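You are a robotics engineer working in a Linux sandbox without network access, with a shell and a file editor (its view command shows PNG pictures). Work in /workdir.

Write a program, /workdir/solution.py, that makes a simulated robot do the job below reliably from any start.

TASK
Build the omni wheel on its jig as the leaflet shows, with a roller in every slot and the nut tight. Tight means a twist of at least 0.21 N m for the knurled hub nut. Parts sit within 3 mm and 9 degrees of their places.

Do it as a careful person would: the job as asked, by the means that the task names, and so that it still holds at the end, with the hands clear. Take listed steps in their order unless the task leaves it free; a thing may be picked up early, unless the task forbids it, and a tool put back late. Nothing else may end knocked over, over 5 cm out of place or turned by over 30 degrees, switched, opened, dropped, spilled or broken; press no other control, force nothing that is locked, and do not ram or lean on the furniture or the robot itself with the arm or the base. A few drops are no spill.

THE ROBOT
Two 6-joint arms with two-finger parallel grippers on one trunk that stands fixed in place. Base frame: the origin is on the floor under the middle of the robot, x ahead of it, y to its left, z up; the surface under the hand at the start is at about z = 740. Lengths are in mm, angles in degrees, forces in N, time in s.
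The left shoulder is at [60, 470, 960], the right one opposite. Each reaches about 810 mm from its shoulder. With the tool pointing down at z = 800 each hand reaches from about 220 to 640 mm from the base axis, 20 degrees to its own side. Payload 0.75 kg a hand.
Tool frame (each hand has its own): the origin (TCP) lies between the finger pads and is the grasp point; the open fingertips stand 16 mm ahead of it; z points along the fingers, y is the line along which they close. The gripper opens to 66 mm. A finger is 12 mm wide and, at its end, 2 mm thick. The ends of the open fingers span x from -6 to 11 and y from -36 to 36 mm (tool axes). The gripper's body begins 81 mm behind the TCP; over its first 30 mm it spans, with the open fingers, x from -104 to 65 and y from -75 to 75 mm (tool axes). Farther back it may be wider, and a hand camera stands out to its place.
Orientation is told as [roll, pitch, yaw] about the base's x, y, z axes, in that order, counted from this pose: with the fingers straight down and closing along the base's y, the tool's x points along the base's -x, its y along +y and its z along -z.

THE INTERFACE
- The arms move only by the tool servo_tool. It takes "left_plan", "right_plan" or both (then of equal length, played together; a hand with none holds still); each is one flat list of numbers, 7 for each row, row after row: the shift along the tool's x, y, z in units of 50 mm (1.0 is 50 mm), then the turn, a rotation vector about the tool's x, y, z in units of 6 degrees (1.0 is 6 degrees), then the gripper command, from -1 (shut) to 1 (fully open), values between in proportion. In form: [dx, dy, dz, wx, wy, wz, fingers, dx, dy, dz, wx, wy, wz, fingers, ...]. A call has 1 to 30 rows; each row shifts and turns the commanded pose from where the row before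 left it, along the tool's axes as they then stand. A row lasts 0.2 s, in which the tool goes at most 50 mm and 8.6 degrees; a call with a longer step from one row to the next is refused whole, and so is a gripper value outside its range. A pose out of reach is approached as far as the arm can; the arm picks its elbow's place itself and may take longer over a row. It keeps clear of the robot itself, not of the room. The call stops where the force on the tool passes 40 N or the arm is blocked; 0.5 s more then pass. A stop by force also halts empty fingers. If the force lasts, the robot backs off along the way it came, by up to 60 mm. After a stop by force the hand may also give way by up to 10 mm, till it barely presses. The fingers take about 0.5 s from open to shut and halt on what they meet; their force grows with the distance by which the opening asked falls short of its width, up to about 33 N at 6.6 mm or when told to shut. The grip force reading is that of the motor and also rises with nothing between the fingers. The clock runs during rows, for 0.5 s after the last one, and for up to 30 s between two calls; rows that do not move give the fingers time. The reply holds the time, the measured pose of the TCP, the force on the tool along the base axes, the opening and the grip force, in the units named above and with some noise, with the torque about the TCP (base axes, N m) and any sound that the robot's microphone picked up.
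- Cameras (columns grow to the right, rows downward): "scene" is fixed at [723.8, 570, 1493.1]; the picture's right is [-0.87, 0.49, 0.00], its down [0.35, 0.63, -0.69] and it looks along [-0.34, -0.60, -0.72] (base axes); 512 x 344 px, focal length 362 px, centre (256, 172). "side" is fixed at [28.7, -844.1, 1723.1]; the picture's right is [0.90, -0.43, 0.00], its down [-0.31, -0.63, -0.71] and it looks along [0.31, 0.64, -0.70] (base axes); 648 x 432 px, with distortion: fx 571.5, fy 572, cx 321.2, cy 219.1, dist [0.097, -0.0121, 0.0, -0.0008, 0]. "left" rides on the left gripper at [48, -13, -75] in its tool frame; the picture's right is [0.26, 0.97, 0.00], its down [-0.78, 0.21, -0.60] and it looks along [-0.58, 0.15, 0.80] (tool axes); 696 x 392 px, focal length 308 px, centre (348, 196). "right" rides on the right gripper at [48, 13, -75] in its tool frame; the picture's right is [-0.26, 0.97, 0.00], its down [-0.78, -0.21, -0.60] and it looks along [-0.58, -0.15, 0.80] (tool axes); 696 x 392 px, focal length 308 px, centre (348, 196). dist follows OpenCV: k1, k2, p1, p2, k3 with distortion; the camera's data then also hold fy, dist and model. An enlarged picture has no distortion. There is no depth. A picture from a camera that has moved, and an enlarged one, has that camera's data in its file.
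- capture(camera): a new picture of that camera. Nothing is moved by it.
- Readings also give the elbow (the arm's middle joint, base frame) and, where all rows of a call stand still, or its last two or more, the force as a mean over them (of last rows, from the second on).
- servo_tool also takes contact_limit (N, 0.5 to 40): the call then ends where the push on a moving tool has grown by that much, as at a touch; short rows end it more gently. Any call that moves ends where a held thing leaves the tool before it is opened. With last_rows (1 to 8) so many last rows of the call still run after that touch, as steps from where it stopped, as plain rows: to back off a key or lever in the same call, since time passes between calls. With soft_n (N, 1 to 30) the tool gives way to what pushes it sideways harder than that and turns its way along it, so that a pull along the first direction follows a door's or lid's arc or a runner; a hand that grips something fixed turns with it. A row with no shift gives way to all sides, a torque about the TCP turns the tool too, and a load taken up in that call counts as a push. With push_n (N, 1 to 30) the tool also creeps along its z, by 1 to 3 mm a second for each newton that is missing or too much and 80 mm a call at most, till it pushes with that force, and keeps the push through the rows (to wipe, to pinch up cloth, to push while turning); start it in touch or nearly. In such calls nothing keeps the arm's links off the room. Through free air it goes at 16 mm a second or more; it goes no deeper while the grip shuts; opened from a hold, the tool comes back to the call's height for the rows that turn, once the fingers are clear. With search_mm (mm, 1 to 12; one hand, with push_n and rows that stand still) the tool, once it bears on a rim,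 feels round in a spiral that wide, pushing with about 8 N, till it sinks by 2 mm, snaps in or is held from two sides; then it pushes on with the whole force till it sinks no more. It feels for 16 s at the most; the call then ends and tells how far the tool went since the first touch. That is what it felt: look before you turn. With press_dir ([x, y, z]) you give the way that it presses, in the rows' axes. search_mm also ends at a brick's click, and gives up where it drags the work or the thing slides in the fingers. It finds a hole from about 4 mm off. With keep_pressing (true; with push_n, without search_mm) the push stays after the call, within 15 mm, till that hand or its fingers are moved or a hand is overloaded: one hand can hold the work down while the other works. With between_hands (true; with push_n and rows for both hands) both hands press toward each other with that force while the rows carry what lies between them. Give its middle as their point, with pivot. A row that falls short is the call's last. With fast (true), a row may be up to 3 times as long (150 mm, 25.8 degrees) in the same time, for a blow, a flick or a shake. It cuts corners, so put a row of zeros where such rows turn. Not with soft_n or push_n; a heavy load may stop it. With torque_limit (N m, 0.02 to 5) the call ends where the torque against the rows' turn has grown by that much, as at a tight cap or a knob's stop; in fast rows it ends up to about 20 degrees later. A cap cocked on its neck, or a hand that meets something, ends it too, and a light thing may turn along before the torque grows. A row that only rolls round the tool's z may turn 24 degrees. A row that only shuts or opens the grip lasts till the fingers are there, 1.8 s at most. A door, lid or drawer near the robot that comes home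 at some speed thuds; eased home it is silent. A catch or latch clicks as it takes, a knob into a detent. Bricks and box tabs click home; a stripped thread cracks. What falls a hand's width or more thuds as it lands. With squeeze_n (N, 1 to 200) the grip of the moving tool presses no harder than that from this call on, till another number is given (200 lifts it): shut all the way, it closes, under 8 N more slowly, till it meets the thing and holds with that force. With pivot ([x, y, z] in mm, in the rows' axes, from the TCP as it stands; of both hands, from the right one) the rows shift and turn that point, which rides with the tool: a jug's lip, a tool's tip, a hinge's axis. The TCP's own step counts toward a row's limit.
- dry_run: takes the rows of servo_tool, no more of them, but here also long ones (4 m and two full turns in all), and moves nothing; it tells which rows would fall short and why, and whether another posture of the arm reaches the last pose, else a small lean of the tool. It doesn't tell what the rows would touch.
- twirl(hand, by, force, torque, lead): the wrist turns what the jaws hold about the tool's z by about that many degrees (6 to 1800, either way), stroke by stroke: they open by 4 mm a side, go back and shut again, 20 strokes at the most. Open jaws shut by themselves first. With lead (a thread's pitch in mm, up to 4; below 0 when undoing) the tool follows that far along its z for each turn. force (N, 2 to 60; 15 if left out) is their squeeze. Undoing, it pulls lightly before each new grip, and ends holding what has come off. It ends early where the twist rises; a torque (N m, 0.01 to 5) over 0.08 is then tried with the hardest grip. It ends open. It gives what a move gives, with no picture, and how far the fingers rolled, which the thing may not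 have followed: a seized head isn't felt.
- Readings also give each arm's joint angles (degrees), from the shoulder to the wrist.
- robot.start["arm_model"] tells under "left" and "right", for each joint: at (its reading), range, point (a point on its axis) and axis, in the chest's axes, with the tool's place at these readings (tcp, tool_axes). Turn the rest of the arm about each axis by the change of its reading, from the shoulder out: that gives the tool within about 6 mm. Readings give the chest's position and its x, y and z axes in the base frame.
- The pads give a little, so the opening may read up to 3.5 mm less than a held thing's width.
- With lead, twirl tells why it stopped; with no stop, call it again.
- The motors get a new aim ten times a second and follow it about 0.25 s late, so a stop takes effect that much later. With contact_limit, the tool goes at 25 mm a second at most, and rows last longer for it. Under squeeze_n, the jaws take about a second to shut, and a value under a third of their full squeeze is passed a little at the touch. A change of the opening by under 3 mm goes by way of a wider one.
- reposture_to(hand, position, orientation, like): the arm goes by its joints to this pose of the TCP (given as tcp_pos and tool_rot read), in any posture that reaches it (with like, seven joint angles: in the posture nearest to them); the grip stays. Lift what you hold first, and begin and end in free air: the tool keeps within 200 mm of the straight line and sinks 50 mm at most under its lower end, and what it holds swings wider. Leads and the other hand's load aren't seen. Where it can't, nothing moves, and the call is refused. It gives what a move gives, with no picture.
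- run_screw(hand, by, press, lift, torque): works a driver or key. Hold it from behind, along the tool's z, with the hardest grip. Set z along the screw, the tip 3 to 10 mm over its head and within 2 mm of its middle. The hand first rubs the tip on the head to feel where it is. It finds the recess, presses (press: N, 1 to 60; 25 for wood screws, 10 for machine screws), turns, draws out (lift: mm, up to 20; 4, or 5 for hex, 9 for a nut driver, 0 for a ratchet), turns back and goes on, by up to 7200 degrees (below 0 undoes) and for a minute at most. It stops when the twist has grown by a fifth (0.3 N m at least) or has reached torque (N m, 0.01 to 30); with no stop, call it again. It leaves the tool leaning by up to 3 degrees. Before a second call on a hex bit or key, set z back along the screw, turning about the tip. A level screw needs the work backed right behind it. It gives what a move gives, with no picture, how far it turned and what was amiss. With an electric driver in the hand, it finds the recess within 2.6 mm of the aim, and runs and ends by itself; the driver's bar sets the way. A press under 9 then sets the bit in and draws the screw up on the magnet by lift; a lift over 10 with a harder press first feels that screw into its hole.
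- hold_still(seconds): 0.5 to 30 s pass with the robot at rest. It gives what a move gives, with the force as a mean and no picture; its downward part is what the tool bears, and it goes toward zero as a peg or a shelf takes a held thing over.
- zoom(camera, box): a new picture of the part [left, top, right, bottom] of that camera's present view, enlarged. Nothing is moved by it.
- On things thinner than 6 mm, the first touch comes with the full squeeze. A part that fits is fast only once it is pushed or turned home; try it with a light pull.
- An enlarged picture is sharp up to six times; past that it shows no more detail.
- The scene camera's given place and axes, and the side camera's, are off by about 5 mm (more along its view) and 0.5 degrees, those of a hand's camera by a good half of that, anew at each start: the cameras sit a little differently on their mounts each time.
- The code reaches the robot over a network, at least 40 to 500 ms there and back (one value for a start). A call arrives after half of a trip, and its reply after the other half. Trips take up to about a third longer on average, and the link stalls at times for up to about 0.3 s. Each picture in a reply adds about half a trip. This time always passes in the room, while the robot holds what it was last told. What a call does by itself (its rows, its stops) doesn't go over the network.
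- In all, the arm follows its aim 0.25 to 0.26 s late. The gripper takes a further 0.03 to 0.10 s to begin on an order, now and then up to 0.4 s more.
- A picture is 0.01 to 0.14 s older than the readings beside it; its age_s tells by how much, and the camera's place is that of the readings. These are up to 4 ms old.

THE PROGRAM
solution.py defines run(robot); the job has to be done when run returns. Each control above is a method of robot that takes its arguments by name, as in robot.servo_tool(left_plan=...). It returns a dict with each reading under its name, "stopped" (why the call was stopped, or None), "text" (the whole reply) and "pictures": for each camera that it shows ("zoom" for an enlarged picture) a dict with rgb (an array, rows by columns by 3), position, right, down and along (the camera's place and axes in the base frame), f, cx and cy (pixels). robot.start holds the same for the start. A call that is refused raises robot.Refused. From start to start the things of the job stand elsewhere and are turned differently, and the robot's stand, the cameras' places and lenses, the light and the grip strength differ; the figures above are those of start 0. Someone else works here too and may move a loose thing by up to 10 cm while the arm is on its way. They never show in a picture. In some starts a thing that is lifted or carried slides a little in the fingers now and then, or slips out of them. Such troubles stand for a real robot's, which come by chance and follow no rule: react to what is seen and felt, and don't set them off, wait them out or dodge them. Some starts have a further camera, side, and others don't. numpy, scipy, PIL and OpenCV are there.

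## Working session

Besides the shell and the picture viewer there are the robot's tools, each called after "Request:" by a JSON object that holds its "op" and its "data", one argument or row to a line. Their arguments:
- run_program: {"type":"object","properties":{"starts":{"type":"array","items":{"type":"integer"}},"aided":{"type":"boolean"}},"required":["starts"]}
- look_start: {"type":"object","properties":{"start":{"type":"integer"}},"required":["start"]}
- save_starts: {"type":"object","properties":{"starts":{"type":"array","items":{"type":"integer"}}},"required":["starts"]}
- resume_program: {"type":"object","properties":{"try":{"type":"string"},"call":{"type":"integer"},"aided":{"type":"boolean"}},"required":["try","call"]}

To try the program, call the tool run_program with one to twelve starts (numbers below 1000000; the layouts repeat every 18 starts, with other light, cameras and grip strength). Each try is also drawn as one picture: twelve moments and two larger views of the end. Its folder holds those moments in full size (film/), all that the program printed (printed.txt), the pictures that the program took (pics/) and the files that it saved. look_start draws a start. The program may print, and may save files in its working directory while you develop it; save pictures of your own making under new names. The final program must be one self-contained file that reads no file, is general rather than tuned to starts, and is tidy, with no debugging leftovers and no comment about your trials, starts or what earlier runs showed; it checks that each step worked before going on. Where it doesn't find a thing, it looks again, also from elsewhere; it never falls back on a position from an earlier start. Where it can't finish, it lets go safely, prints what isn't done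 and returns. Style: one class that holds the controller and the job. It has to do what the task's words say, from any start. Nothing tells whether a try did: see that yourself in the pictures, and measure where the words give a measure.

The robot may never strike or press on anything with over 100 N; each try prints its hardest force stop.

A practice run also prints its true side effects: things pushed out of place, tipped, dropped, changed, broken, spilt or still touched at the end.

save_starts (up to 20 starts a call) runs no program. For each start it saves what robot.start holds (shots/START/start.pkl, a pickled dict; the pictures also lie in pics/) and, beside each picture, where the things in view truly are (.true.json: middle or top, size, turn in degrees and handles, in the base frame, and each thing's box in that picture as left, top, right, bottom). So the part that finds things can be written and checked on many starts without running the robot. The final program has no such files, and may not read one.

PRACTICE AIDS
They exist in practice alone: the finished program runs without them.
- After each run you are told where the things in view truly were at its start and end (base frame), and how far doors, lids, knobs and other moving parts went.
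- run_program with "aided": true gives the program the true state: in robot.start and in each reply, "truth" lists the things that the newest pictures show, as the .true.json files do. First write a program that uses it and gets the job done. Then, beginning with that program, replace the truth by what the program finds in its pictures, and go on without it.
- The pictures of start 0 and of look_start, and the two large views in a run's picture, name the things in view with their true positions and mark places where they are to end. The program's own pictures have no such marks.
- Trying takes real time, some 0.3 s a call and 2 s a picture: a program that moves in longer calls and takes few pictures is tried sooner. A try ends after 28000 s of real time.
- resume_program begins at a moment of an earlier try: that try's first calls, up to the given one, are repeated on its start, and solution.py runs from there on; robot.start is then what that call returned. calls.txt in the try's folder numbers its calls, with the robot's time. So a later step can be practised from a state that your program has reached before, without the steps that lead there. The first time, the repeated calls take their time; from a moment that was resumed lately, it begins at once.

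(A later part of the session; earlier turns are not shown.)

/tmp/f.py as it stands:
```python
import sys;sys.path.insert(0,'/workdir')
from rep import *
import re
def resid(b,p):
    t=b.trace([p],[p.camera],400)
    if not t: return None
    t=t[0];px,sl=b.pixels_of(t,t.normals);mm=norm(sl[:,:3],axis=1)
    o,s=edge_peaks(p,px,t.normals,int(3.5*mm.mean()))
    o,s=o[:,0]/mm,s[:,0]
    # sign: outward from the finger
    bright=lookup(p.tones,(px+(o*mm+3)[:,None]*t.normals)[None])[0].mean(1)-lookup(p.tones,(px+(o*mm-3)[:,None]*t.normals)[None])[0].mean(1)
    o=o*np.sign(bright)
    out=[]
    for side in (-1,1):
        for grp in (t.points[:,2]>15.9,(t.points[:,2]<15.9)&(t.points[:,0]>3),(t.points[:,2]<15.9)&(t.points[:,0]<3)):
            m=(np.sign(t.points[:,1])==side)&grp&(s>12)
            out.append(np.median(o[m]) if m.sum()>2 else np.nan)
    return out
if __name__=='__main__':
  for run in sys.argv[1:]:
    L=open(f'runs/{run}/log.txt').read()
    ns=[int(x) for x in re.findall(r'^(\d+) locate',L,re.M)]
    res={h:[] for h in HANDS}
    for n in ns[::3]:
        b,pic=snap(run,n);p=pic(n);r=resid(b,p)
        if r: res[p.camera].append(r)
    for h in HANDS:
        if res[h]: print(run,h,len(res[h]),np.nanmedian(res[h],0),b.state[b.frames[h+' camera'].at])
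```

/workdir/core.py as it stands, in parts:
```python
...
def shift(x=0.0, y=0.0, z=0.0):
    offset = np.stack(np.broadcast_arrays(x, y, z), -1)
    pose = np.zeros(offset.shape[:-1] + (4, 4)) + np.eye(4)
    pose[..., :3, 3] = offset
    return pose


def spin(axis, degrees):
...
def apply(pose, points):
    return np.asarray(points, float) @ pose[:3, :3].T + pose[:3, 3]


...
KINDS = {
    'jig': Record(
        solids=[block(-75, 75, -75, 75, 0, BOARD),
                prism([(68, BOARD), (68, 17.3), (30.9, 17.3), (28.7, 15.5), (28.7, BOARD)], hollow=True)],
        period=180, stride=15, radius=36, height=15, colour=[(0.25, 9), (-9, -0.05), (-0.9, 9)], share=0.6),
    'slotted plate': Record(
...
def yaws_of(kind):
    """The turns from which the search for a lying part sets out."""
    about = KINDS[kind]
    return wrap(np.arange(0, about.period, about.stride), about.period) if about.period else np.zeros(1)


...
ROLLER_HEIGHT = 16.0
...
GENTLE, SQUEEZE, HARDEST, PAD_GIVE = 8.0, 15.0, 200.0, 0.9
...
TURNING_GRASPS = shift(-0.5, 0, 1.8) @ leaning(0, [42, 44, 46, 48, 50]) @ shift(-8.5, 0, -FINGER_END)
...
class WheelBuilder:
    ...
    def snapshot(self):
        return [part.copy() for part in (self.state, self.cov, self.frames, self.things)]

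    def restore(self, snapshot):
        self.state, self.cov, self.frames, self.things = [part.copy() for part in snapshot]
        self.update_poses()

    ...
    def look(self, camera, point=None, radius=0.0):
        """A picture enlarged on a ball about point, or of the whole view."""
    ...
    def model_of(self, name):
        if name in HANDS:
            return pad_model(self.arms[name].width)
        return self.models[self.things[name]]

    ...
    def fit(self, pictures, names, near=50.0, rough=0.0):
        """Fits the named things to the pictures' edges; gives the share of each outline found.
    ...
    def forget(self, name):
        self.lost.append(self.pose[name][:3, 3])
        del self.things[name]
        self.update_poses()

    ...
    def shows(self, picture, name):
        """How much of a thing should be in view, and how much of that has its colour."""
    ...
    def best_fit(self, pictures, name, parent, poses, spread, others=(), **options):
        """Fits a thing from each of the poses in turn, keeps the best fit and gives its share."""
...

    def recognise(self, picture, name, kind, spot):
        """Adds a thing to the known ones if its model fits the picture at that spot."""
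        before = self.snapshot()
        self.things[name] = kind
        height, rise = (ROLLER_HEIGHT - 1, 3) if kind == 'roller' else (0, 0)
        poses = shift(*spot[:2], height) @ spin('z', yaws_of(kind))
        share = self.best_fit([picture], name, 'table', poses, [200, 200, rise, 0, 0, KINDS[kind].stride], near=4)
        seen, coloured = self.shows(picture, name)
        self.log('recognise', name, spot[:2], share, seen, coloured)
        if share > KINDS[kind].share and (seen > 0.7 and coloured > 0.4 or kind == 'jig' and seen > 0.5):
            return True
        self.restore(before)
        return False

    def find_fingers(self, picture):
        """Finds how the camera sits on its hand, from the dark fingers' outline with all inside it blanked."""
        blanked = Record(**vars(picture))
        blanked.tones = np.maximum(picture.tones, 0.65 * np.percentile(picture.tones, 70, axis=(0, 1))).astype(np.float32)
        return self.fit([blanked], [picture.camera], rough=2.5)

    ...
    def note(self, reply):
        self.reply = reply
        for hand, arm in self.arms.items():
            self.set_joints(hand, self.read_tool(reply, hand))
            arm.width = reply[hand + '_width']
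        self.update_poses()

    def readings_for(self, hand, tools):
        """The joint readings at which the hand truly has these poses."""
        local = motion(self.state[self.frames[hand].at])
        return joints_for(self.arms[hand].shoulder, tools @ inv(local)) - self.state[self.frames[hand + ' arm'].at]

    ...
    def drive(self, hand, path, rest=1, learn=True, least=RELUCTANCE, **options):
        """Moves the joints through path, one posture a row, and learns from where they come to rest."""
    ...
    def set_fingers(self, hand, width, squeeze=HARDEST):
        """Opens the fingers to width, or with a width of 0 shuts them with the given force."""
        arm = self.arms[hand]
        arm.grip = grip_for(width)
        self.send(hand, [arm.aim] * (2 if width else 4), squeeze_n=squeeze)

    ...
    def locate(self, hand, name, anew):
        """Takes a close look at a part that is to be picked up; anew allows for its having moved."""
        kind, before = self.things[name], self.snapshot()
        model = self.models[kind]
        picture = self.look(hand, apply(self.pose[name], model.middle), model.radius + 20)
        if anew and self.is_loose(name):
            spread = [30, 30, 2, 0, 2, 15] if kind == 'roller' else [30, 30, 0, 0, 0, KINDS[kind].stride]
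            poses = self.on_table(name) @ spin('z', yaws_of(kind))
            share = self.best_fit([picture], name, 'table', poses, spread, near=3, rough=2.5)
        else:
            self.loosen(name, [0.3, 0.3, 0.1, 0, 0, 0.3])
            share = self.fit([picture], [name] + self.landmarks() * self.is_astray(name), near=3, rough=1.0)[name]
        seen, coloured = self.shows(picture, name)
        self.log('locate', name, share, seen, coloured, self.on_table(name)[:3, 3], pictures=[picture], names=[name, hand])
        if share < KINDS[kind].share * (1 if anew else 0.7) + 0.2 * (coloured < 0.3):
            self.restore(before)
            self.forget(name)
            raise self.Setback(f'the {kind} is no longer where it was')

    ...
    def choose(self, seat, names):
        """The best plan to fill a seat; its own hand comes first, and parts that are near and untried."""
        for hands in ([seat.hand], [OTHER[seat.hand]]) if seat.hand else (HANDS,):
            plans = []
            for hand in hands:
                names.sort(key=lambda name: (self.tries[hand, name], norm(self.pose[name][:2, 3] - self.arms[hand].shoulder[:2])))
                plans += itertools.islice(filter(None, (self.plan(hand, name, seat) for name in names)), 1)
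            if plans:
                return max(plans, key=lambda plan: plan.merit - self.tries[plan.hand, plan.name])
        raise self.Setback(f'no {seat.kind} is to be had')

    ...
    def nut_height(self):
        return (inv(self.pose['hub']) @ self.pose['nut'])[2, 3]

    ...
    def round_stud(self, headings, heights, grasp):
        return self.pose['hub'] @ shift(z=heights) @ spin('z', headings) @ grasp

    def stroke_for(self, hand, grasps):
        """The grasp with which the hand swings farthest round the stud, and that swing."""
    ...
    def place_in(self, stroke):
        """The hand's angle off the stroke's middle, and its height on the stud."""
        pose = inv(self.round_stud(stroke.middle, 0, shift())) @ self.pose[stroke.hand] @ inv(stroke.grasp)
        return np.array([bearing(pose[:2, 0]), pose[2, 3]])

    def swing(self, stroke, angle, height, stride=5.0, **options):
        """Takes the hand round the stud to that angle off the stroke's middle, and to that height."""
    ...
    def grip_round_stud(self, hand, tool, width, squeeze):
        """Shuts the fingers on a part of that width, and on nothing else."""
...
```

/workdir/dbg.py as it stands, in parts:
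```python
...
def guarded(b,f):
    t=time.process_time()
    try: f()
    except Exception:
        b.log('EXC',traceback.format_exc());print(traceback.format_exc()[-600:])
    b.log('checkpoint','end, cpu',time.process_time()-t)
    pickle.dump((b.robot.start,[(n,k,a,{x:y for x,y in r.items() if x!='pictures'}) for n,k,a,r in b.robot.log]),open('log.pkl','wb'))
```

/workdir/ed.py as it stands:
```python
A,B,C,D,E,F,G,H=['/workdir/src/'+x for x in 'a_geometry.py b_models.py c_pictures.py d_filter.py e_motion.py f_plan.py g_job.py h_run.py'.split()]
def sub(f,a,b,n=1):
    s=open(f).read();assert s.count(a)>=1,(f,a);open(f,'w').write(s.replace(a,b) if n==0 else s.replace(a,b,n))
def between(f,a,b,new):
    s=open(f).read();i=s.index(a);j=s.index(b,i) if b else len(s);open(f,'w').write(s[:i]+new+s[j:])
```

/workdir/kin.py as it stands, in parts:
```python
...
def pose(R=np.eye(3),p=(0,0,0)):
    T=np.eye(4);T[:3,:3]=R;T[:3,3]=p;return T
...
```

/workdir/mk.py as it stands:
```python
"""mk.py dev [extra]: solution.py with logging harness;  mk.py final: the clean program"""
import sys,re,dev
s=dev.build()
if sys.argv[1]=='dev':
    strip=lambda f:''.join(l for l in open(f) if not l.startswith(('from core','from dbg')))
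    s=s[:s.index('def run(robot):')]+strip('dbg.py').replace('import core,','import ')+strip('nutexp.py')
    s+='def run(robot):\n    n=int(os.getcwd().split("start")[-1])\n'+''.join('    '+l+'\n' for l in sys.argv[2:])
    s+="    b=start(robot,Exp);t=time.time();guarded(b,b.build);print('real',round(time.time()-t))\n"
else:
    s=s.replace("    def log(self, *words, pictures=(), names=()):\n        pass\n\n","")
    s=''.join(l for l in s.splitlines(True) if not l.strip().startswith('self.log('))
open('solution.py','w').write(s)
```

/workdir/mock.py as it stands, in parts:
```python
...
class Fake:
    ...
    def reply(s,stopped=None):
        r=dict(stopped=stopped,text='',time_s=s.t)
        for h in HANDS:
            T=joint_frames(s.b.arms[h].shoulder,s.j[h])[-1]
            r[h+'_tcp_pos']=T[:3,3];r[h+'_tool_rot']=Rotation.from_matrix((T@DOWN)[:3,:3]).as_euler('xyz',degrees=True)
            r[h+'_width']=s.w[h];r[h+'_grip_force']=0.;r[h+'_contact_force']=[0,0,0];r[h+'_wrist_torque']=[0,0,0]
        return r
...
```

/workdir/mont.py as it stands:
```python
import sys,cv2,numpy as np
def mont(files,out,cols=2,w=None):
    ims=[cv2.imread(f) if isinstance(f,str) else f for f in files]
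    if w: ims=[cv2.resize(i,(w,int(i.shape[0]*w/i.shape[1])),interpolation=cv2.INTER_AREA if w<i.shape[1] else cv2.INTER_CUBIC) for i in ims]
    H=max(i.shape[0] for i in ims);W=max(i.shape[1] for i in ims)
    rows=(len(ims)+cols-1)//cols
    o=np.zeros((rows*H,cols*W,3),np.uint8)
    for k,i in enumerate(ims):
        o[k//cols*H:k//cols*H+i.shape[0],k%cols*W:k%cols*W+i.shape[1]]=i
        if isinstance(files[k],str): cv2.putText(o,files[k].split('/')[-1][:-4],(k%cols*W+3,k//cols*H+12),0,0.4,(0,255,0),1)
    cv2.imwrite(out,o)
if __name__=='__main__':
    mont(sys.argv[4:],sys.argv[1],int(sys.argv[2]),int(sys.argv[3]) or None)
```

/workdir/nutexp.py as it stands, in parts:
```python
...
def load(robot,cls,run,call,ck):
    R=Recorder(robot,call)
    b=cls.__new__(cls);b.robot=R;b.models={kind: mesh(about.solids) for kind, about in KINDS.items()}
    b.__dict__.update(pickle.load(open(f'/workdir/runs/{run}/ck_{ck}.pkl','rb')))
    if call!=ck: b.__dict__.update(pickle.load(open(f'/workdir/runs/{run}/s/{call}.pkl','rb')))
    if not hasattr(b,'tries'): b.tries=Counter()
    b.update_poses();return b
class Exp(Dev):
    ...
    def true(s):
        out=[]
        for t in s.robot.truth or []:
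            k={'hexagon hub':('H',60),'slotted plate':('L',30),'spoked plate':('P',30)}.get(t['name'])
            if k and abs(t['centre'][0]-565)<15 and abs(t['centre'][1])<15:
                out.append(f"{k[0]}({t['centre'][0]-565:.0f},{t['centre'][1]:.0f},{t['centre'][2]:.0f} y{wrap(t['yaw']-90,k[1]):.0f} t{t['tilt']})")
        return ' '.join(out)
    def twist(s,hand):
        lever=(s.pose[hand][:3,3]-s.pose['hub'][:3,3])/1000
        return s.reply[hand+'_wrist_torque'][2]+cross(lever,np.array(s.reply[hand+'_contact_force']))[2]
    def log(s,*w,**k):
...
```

```bash
cd /workdir && cp solution.py old/sol_024.py && ls runs/024_start14/ck_5*.pkl && cat > solution.py <<'E'
import sys,os;sys.path.insert(0,'/workdir')
from nutexp import *
def run(robot):
    b=load(robot,Exp,'024_start14',678,594);hand=b.turner
    def rep(tag,st):
        b.log('X',tag,'at',b.place_in(st),'M',b.twist(hand),'Mz',b.reply[hand+'_wrist_torque'][2],'w',b.arms[hand].width,'STOP' if b.reply['stopped'] else '',b.true())
    def lin(st,a0,a1,z,n,**o):
        tools=b.round_stud(st.middle+np.linspace(a0,a1,n+1)[1:],z,st.grasp)
        try: b.drive(hand,b.readings_for(hand,tools),learn=False,**o)
        except b.Setback: pass
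    def prep(st,z,a,grip):
        b.swing(st,a,z,stride=7)
        if grip: b.grip_round_stud(hand,b.round_stud(st.middle+a,z,st.grasp),30,HARDEST)
        return b.place_in(st)
    def f():
        st=b.stroke_for(hand,TURNING_GRASPS);z=54.4
        for grip in (0,1):
            a,h=prep(st,z,15,grip);rep('begin',st)
            for k in range(12):
                lin(st,a-2*k,a-2*k-2,h-.7,1,rest=0);rep(f'step grip{grip}',st)
            for k in range(2):
                b.note(b.robot.hold_still(seconds=1.5));rep('hold',st)
            b.set_fingers(hand,40);rep('open',st)
        for n in (5,15):
            for grip in (0,1,1):
                a,h=prep(st,z,15,grip);lin(st,a,a-30,h-.7,n,rest=0);rep(f'run n{n} grip{grip}',st);b.set_fingers(hand,40)
        for grip,lims in ((0,(0.02,0.05,0.1)),(1,(0.1,0.15,0.2,0.25))):
            for lim in lims:
                a,h=prep(st,z,15,grip);lin(st,a,a-30,h-.7,10,rest=0,torque_limit=lim);rep(f'lim{lim} grip{grip}',st);b.set_fingers(hand,40)
        for lim in (0.2,0.25,0.3):
            a,h=prep(st,z,15,1);lin(st,a,a+4,h-.3,2,rest=0);lin(st,a+4,a-26,h-.7,10,rest=0,torque_limit=lim);rep(f'back first lim{lim}',st);b.set_fingers(hand,40)
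    guarded(b,f)
E
```

```text
runs/024_start14/ck_53.pkl
runs/024_start14/ck_594.pkl
```

Request:
{"op": "resume_program", "data": {
  "try": "024_start14",
  "call": 678,
  "aided": true
}}

```text
start 14: the program ran to its end; ended at 1443 s after 23 calls; force stops 0; side effects: none; picture: runs/025_start14/film.png
truly, at the start (base frame, mm): hexagon hub middle [542.0, -199.0, 773.0], turned -100.0 degrees; slotted plate middle [600.0, 229.0, 748.0], turned -70.0 degrees; spoked plate middle [640.0, -140.0, 750.0], turned -88.0 degrees; clamp collar middle [445.0, 140.0, 744.0], turned -58.0 degrees; rubber roller middle [415.0, 325.0, 756.0], turned -91.0 degrees; rubber roller middle [414.0, 277.0, 756.0], turned -91.0 degrees; rubber roller middle [413.0, 229.0, 756.0], turned -91.0 degrees; rubber roller middle [471.0, 324.0, 756.0], turned -91.0 degrees; rubber roller middle [470.0, 276.0, 756.0], turned -91.0 degrees; rubber roller middle [469.0, 228.0, 756.0], turned -91.0 degrees; rubber roller middle [376.0, -226.0, 756.0], turned -67.0 degrees; rubber roller middle [395.0, -271.0, 756.0], turned -67.0 degrees; rubber roller middle [414.0, -315.0, 756.0], turned -67.0 degrees; rubber roller middle [428.0, -205.0, 756.0], turned -67.0 degrees; rubber roller middle [447.0, -249.0, 756.0], turned -67.0 degrees; rubber roller middle [465.0, -293.0, 756.0], turned -67.0 degrees
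truly, at the end (base frame, mm): hexagon hub middle [543.0, -6.0, 767.0], turned -64.0 degrees; slotted plate middle [530.0, 81.0, 758.0], turned 36.0 degrees; spoked plate middle [583.0, -184.0, 750.0], turned -89.0 degrees; clamp collar middle [553.0, -15.0, 773.0], turned 37.0 degrees; rubber roller middle [607.0, 29.0, 759.0], turned -72.0 degrees; rubber roller middle [596.0, 48.0, 759.0], turned -9.0 degrees; rubber roller middle [577.0, 62.0, 775.0], turned 20.0 degrees; rubber roller middle [538.0, 59.0, 768.0], turned -149.0 degrees; rubber roller middle [513.0, 10.0, 759.0], turned -1.0 degrees; rubber roller middle [543.0, 14.0, 768.0], turned 131.0 degrees; rubber roller middle [589.0, -40.0, 759.0], turned -150.0 degrees; rubber roller middle [620.0, -31.0, 759.0], turned 58.0 degrees; rubber roller middle [627.0, 18.0, 759.0], turned 154.0 degrees; rubber roller middle [521.0, -28.0, 759.0], turned 116.0 degrees; rubber roller middle [537.0, -40.0, 759.0], turned -36.0 degrees; rubber roller middle [537.0, -65.0, 759.0], turned 44.0 degrees
 line 18, in f
    a,h=prep(st,z,15,grip);rep('begin',st)
        ~~~~^^^^^^^^^^^^^^
  File "solution.py", line 13, in prep
    if grip: b.grip_round_stud(hand,b.round_stud(st.middle+a,z,st.grasp),30,HARDEST)
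             ~~~~~~~~~~~~~~~~~^^^^^^^^^^^^^^^^^^^^^^^^^^^^^^^^^^^^^^^^^^^^^^^^^^^^^^
  File "/workdir/core.py", line 1503, in grip_round_stud
    self.see_nut(hand, self.nut_height())
    ~~~~~~~~~~~~^^^^^^^^^^^^^^^^^^^^^^^^^
  File "/workdir/core.py", line 1479, in see_nut
    raise self.Setback('the nut is not to be seen on the stud')
core.Setback: the nut is not to be seen on the stud
```

```bash
cd /workdir; grep -E " X |EXC" runs/025_start14/log.txt | cut -c1-120
```

```text
679 X begin at [15.32 53.67] M 0.01 Mz 0.01 w 40.00  
680 X step grip0 at [13.71 50.86] M 0.13 Mz 0.10 w 40.00  
681 X step grip0 at [12.10 51.05] M 0.08 Mz 0.07 w 40.00  
682 X step grip0 at [10.17 51.36] M 0.11 Mz 0.10 w 40.00  
683 X step grip0 at [8.19 50.77] M 0.09 Mz 0.07 w 40.00  
684 X step grip0 at [6.09 48.90] M 0.08 Mz 0.07 w 40.00  
685 X step grip0 at [3.40 50.86] M 0.05 Mz 0.04 w 40.00  
686 X step grip0 at [1.34 50.51] M 0.05 Mz 0.04 w 40.00  
687 X step grip0 at [-0.80 50.37] M 0.03 Mz 0.03 w 40.00  
688 X step grip0 at [-2.71 50.93] M -0.00 Mz 0.00 w 40.00  
689 X step grip0 at [-5.01 51.82] M -0.03 Mz -0.03 w 40.00  
690 X step grip0 at [-6.95 52.17] M 0.08 Mz 0.07 w 40.00  
691 X step grip0 at [-9.21 52.31] M 0.13 Mz 0.11 w 40.00  
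692 X hold at [-9.34 52.27] M 0.06 Mz 0.04 w 40.00  
693 X hold at [-9.22 52.35] M 0.06 Mz 0.05 w 40.00  
694 X open at [-9.22 52.35] M 0.05 Mz 0.03 w 40.00  
701 EXC Traceback (most recent call last):
```

View /workdir/runs/025_start14/film.png

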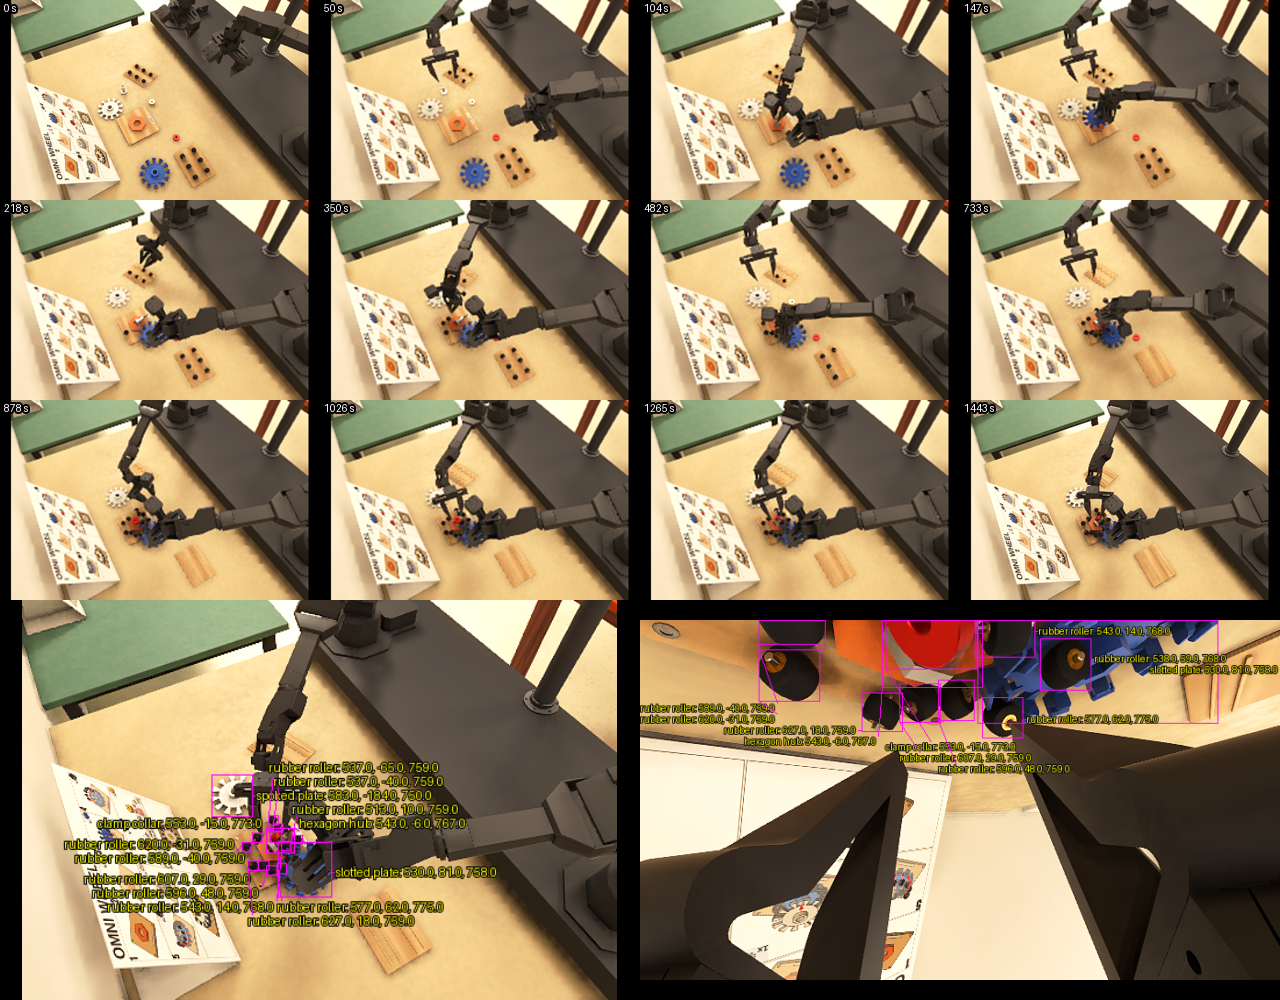

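```bash
cd /workdir && ls runs/024_start11/pics | head -30 | tr '\n' ' '; cat rep.py t18.py; python3 mont.py /tmp/a.png 2 696 $(ls runs/024_start11/pics/*.png | sed -n '5,12p')
```

```text
000_left.json 000_left.png 000_right.json 000_right.png 000_scene.json 000_scene.png 000_side.json 000_side.png 003_zoom.json 003_zoom.png 006_zoom.json 006_zoom.png 009_zoom.json 009_zoom.png 012_zoom.json 012_zoom.png 015_zoom.json 015_zoom.png 016_zoom.json 016_zoom.png 019_zoom.json 019_zoom.png 022_zoom.json 022_zoom.png 024_zoom.json 024_zoom.png 027_zoom.json 027_zoom.png """replays a logged run through the present code (must make the same calls)"""
from dbg import *
import glob,json,sys
def shot_of(f):
    s=json.load(open(f[:-4]+'.json'));s['rgb']=cv2.imread(f)[...,::-1].copy();return s
class Replay:
    Refused=type('Refused',(Exception,),{})
    def __init__(s,run,first=0):
        s.start,log=pickle.load(open(f'/workdir/runs/{run}/log.pkl','rb'))
        files=sorted(glob.glob(f'/workdir/runs/{run}/pics/*_zoom.png'),key=lambda f:int(f.split('/')[-1].split('_')[0]))
        zs=[c[0] for c in log if c[1]=='zoom'];s.files=dict(zip(zs[::-1],files[::-1]))
        s.calls=[c for c in log if c[0]>first]
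    def __getattr__(s,k):
        def g(**a):
            n,kind,args,r=s.calls.pop(0)
            assert kind==k,(n,kind,k)
            if k=='zoom': r=dict(r,pictures={'zoom':shot_of(s.files[n])})
            return r
        return g
if __name__=='__main__':
    run=sys.argv[1];os.makedirs(f'/workdir/rp/{run}',exist_ok=True);os.chdir(f'/workdir/rp/{run}')
    open('log.txt','w')
    b=start(Replay(run));b.extra=False
    import cProfile,pstats
    pr=cProfile.Profile();pr.enable();guarded(b,b.build);pr.disable()
    pstats.Stats(pr).sort_stats('cumtime').print_stats(32)
def snap(run,n,cls=Dev,folder=None):
    """the builder as it stood after the picture of call n, and a function for the pictures"""
    R=Replay(run);b=cls(Recorder(R))
    d=f'/workdir/runs/{run}/s' if os.path.exists(f'/workdir/runs/{run}/s') else f'/workdir/rp/{run}/s'
    b.__dict__.update(pickle.load(open(f'{d}/{n}.pkl','rb')));b.robot.n=n;b.log=lambda *a,**k:None;b.update_poses()
    cams={c[0]:c[2].get('camera') for c in R.calls}
    b.truth=next(c[3].get('truth') for c in R.calls if c[0]==n)
    return b,lambda m:picture_from(shot_of(R.files[m]),cams[m])
"""replays the surveys with the present code"""
from rep import *
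sys.path.insert(0,'/tmp')
from f import resid
import re,multiprocessing as mp
def one(run):
    R=Replay(run);b=WheelBuilder(Recorder(R));out=[];rec=[]
    b.log=lambda *w,**k:rec.append(w)
    seen=set();t0=time.process_time()
    calls=list(R.calls)
    for n,k,a,r in calls[:18]:
        if k!='zoom':
            if 'left_tcp_pos' in r: b.note(r)
            continue
        R.calls=[c for c in calls if c[0]>=n];cam=a['camera'];p=b.look(cam)
        if a['box']==[0,0,696,392]:
            if cam not in seen: b.find_fingers(p)
            seen.add(cam);sh=b.review(p)
            v=[x for k2,x in sh.items() if k2 not in HANDS]
            out.append(f"{np.mean(v) if v else 0:.2f}/{sh.get('slotted plate',0):.2f}")
        else: out.append('J%.2f'%b.fit([p],['jig'])['jig'])
    tr={t['name']:t for t in R.start['truth']}
    sp=tr.get('slotted plate')
    e=wrap(bearing(b.pose['slotted plate'][:2,0])-bearing(b.pose['jig'][:2,0])+90-sp['yaw'],60) if sp and 'slotted plate' in b.things else np.nan
    rs=[f'{w[3]:.2f}' for w in rec if w[0]=='recognise' and w[1]=='slotted plate']
    # fingers against later close pictures
    L=open(f'/workdir/runs/{run}/log.txt').read();res={}
    for n in [int(x) for x in re.findall(r'^(\d+) locate',L,re.M)]:
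        c=calls[n-1];cam=c[2]['camera']
        if cam in res: continue
        b.arms[cam].width=calls[n-2][3].get(cam+'_width',b.arms[cam].width)
        x=resid(b,picture_from(shot_of(R.files[n]),cam))
        if x: res[cam]=np.array(x)[[0,2,3,5]]
    return f"{run:12s} {len(b.things)} {' '.join(out)} yaw {e:5.1f} {rs} {fmt(res)} {time.process_time()-t0:.0f}s"
if __name__=='__main__':
    runs=sys.argv[1:] or [d.split('/')[-2] for d in sorted(glob.glob('/workdir/runs/0[12]*/s'))]
    os.chdir('/workdir/rp')
    with mp.Pool(2) as P:
        for l in P.imap(one,runs): print(l,flush=True)
```

View /tmp/a.png

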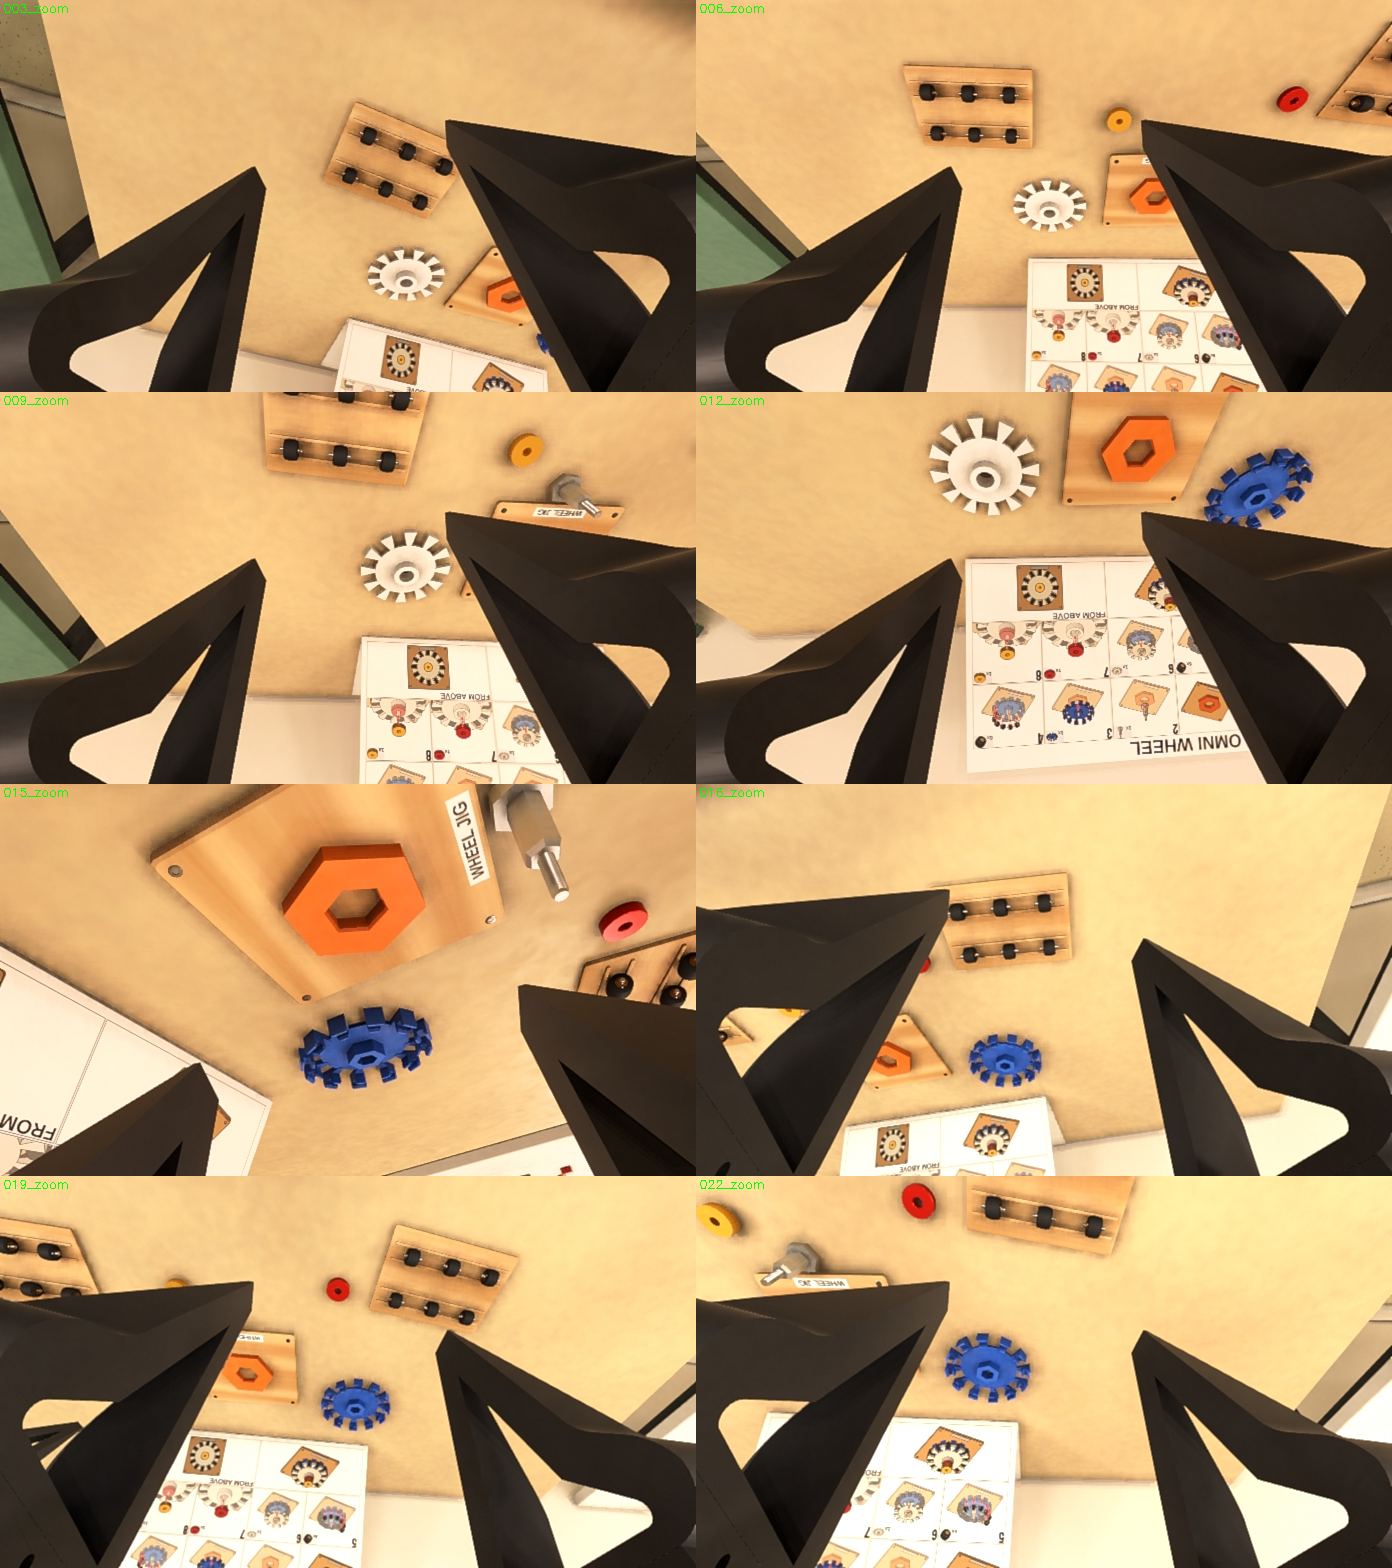

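```bash
cd /workdir && cat > /tmp/r.py <<'E'
import glob,sys,re,pickle,numpy as np,collections
T=collections.defaultdict(list);Fa=collections.defaultdict(list)
N={'hub':'hexagon hub','collar':'clamp collar','roller':'rubber roller','slotted':'slotted plate','spoked':'spoked plate'}
for d in sorted(sum((glob.glob(f'/workdir/runs/{p}_*') for p in sys.argv[1:]),[])):
    try: st,log=pickle.load(open(d+'/log.pkl','rb'))
    except Exception: continue
    tr=list(st.get('truth') or [])
    for c in log[:25]: tr+=c[3].get('truth') or []
    nuts=[]
    for l in open(d+'/log.txt'):
        m=re.match(r'(\d+) recognise (\w+).*\[(.*) (.*)\] (\S+) (\S+) (\S+)',l)
        if not m or int(m[1])>40: continue
        k=m[2];p=np.array([float(m[3]),float(m[4])]);v=tuple(map(float,m.group(5,6,7)))
        if k=='nut': T[k].append(v+tuple(p)+(d[-7:],));continue
        P=[(565,0)] if k=='jig' else [t['centre'][:2] for t in tr if t['name']==N[k]]
        ok=P and min(np.hypot(*(p-q)) for q in np.array(P))<50
        (T if ok else Fa)[k].append(v+tuple(p)+(d[-7:],))
for k in T:
    t=np.array([x[0] for x in T[k] if x[1]>0.7]);f=sorted([x for x in Fa[k] if x[1]>0.7 and x[2]>0.4],reverse=True)
    print(k,len(t),'true',np.percentile(t,[0,5,10,25,50,90]).round(2),'false',len(f),[(x[0],x[3],x[4]) for x in f[:7]])
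print(sorted(T['nut'])[:8])
E
python3 /tmp/r.py 020 021 022 024
```

```text
jig 35 true [0.24 0.33 0.37 0.6  0.85 0.95] false 0 []
spoked 34 true [0.57 0.61 0.61 0.64 0.68 0.75] false 4 [(0.76, np.float64(680.0), np.float64(-106.0)), (0.76, np.float64(682.0), np.float64(-106.0)), (0.74, np.float64(676.0), np.float64(-138.0)), (0.7, np.float64(676.0), np.float64(-138.0))]
hub 39 true [0.12 0.31 0.57 0.63 0.69 0.78] false 69 [(0.59, np.float64(758.0), np.float64(196.0)), (0.56, np.float64(730.0), np.float64(-222.0)), (0.49, np.float64(758.0), np.float64(190.0)), (0.49, np.float64(758.0), np.float64(-158.0)), (0.47, np.float64(758.0), np.float64(188.0)), (0.47, np.float64(770.23), np.float64(195.36)), (0.46, np.float64(738.0), np.float64(-190.0))]
collar 38 true [0.61 0.66 0.7  0.81 0.88 0.95] false 0 []
nut 38 true [0.67 0.83 0.87 0.9  0.94 0.97] false 0 []
roller 470 true [0.3  0.53 0.57 0.63 0.7  0.8 ] false 0 []
slotted 39 true [0.25 0.28 0.32 0.36 0.49 0.69] false 0 []
[(0.53, 0.47, 0.99, np.float64(418.0), np.float64(-28.0), 'start22'), (0.57, 0.56, 0.95, np.float64(462.0), np.float64(-52.0), 'start25'), (0.67, 0.71, 0.93, np.float64(454.0), np.float64(-44.0), 'start43'), (0.73, 0.64, 0.98, np.float64(450.0), np.float64(-66.0), 'start21'), (0.8, 0.85, 0.96, np.float64(448.0), np.float64(-60.0), '_start3'), (0.83, 1.0, 0.96, np.float64(520.0), np.float64(-196.0), 'start12'), (0.86, 1.0, 0.94, np.float64(440.0), np.float64(-64.0), 'start14'), (0.87, 0.85, 0.95, np.float64(448.0), np.float64(-62.0), '_start3')]
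```

```bash
cd /workdir && python3 - <<'E'
from ed import *
between(D,"    def recognise(","    def find_fingers(",'''    def close_up(self, camera, name):
        model = self.model_of(name)
        return self.look(camera, apply(self.pose[name], model.middle), model.radius + 20)

    def recognise(self, picture, name, kind, spot):
        """Adds a thing to the known ones if its model fits at that spot; in doubt, a close-up decides."""
        about, before = KINDS[kind], self.snapshot()
        self.things[name] = kind
        height, rise = (ROLLER_HEIGHT - 1, 3) if kind == 'roller' else (0, 0)
        poses = shift(*spot[:2], height) @ spin('z', yaws_of(kind))
        share = self.best_fit([picture], name, 'table', poses, [200, 200, rise, 0, 0, about.stride], near=4)
        seen, coloured = self.shows(picture, name)
        likely = seen > 0.7 and coloured > 0.4 or kind == 'jig' and seen > 0.5
        self.log('recognise', name, spot[:2], share, seen, coloured)
        if likely and abs(share - about.share) < 0.12:
            share = self.fit([self.close_up(picture.camera, name)], [name], rough=1.5)[name]
            self.log('confirm', name, share)
        if not likely or share < about.share:
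            self.restore(before)

''')
sub(G,'''        kind, before = self.things[name], self.snapshot()
        model = self.models[kind]
        picture = self.look(hand, apply(self.pose[name], model.middle), model.radius + 20)
''','''        kind, picture, before = self.things[name], self.close_up(hand, name), self.snapshot()
''')
sub(G,'''        raise self.Setback(f'no {seat.kind} is to be had')''','''        for name in filter(self.is_loose, names):
            self.forget(name)
        raise self.Setback(f'no {seat.kind} is to be had')''')
E
cat >> nutexp.py <<'E'
class Torque(Exp):
    def tighten(b,st):
        hand=st.hand
        try: super().tighten(st)
        except b.Setback as e: b.log('X',e)
        z=b.nut_height()
        def rep(tag):
            b.log('X',tag,'at',b.place_in(st),'M',b.twist(hand),'w',b.arms[hand].width,'STOP' if b.reply['stopped'] else '',b.true())
        def lin(a0,a1,z,n,**o):
            tools=b.round_stud(st.middle+np.linspace(a0,a1,n+1)[1:],z,st.grasp)
            try: b.drive(hand,b.readings_for(hand,tools),learn=False,**o)
            except b.Setback: pass
        def prep(a,grip):
            b.swing(st,a,z,stride=7)
            if grip: b.grip_round_stud(hand,b.round_stud(st.middle+a,z,st.grasp),30,HARDEST)
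            return b.place_in(st)
        for grip in (0,1):
            a,h=prep(15,grip);rep('begin')
            for k in range(10):
                lin(a-2*k,a-2*k-2,h-.7,1,rest=0);rep(f'step grip{grip}')
            for k in range(2):
                b.note(b.robot.hold_still(seconds=1.5));rep('hold')
            b.set_fingers(hand,40);rep('open')
        for n in (5,15):
            for grip in (0,1,1):
                a,h=prep(15,grip);lin(a,a-30,h-.7,n,rest=0);rep(f'run n{n} grip{grip}');b.set_fingers(hand,40)
        for grip,lims in ((0,(0.02,0.05,0.1)),(1,(0.1,0.15,0.2,0.25,0.3))):
            for lim in lims:
                a,h=prep(15,grip);lin(a,a-30,h-.7,10,rest=0,torque_limit=lim);rep(f'lim{lim} grip{grip}');b.set_fingers(hand,40)
        for lim in (0.2,0.25,0.3):
            a,h=prep(15,1);lin(a,a+4,h-.3,2,rest=0);lin(a+4,a-26,h-.7,10,rest=0,torque_limit=lim);rep(f'back lim{lim}');b.set_fingers(hand,40)
E
python3 mk.py dev "SEATS[:]=[s for s in SEATS if s.kind!='roller']" "Exp=Torque" "if n in (11,47): SEATS[:]=SEATS[:2];Exp.close_wheel=lambda s:setattr(s,'closed',True)" && tail -8 solution.py && python3 -c "import solution"
```

```text
        for lim in (0.2,0.25,0.3):
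            a,h=prep(15,1);lin(a,a+4,h-.3,2,rest=0);lin(a+4,a-26,h-.7,10,rest=0,torque_limit=lim);rep(f'back lim{lim}');b.set_fingers(hand,40)
def run(robot):
    n=int(os.getcwd().split("start")[-1])
    SEATS[:]=[s for s in SEATS if s.kind!='roller']
    Exp=Torque
    if n in (11,47): SEATS[:]=SEATS[:2];Exp.close_wheel=lambda s:setattr(s,'closed',True)
    b=start(robot,Exp);t=time.time();guarded(b,b.build);print('real',round(time.time()-t))
```

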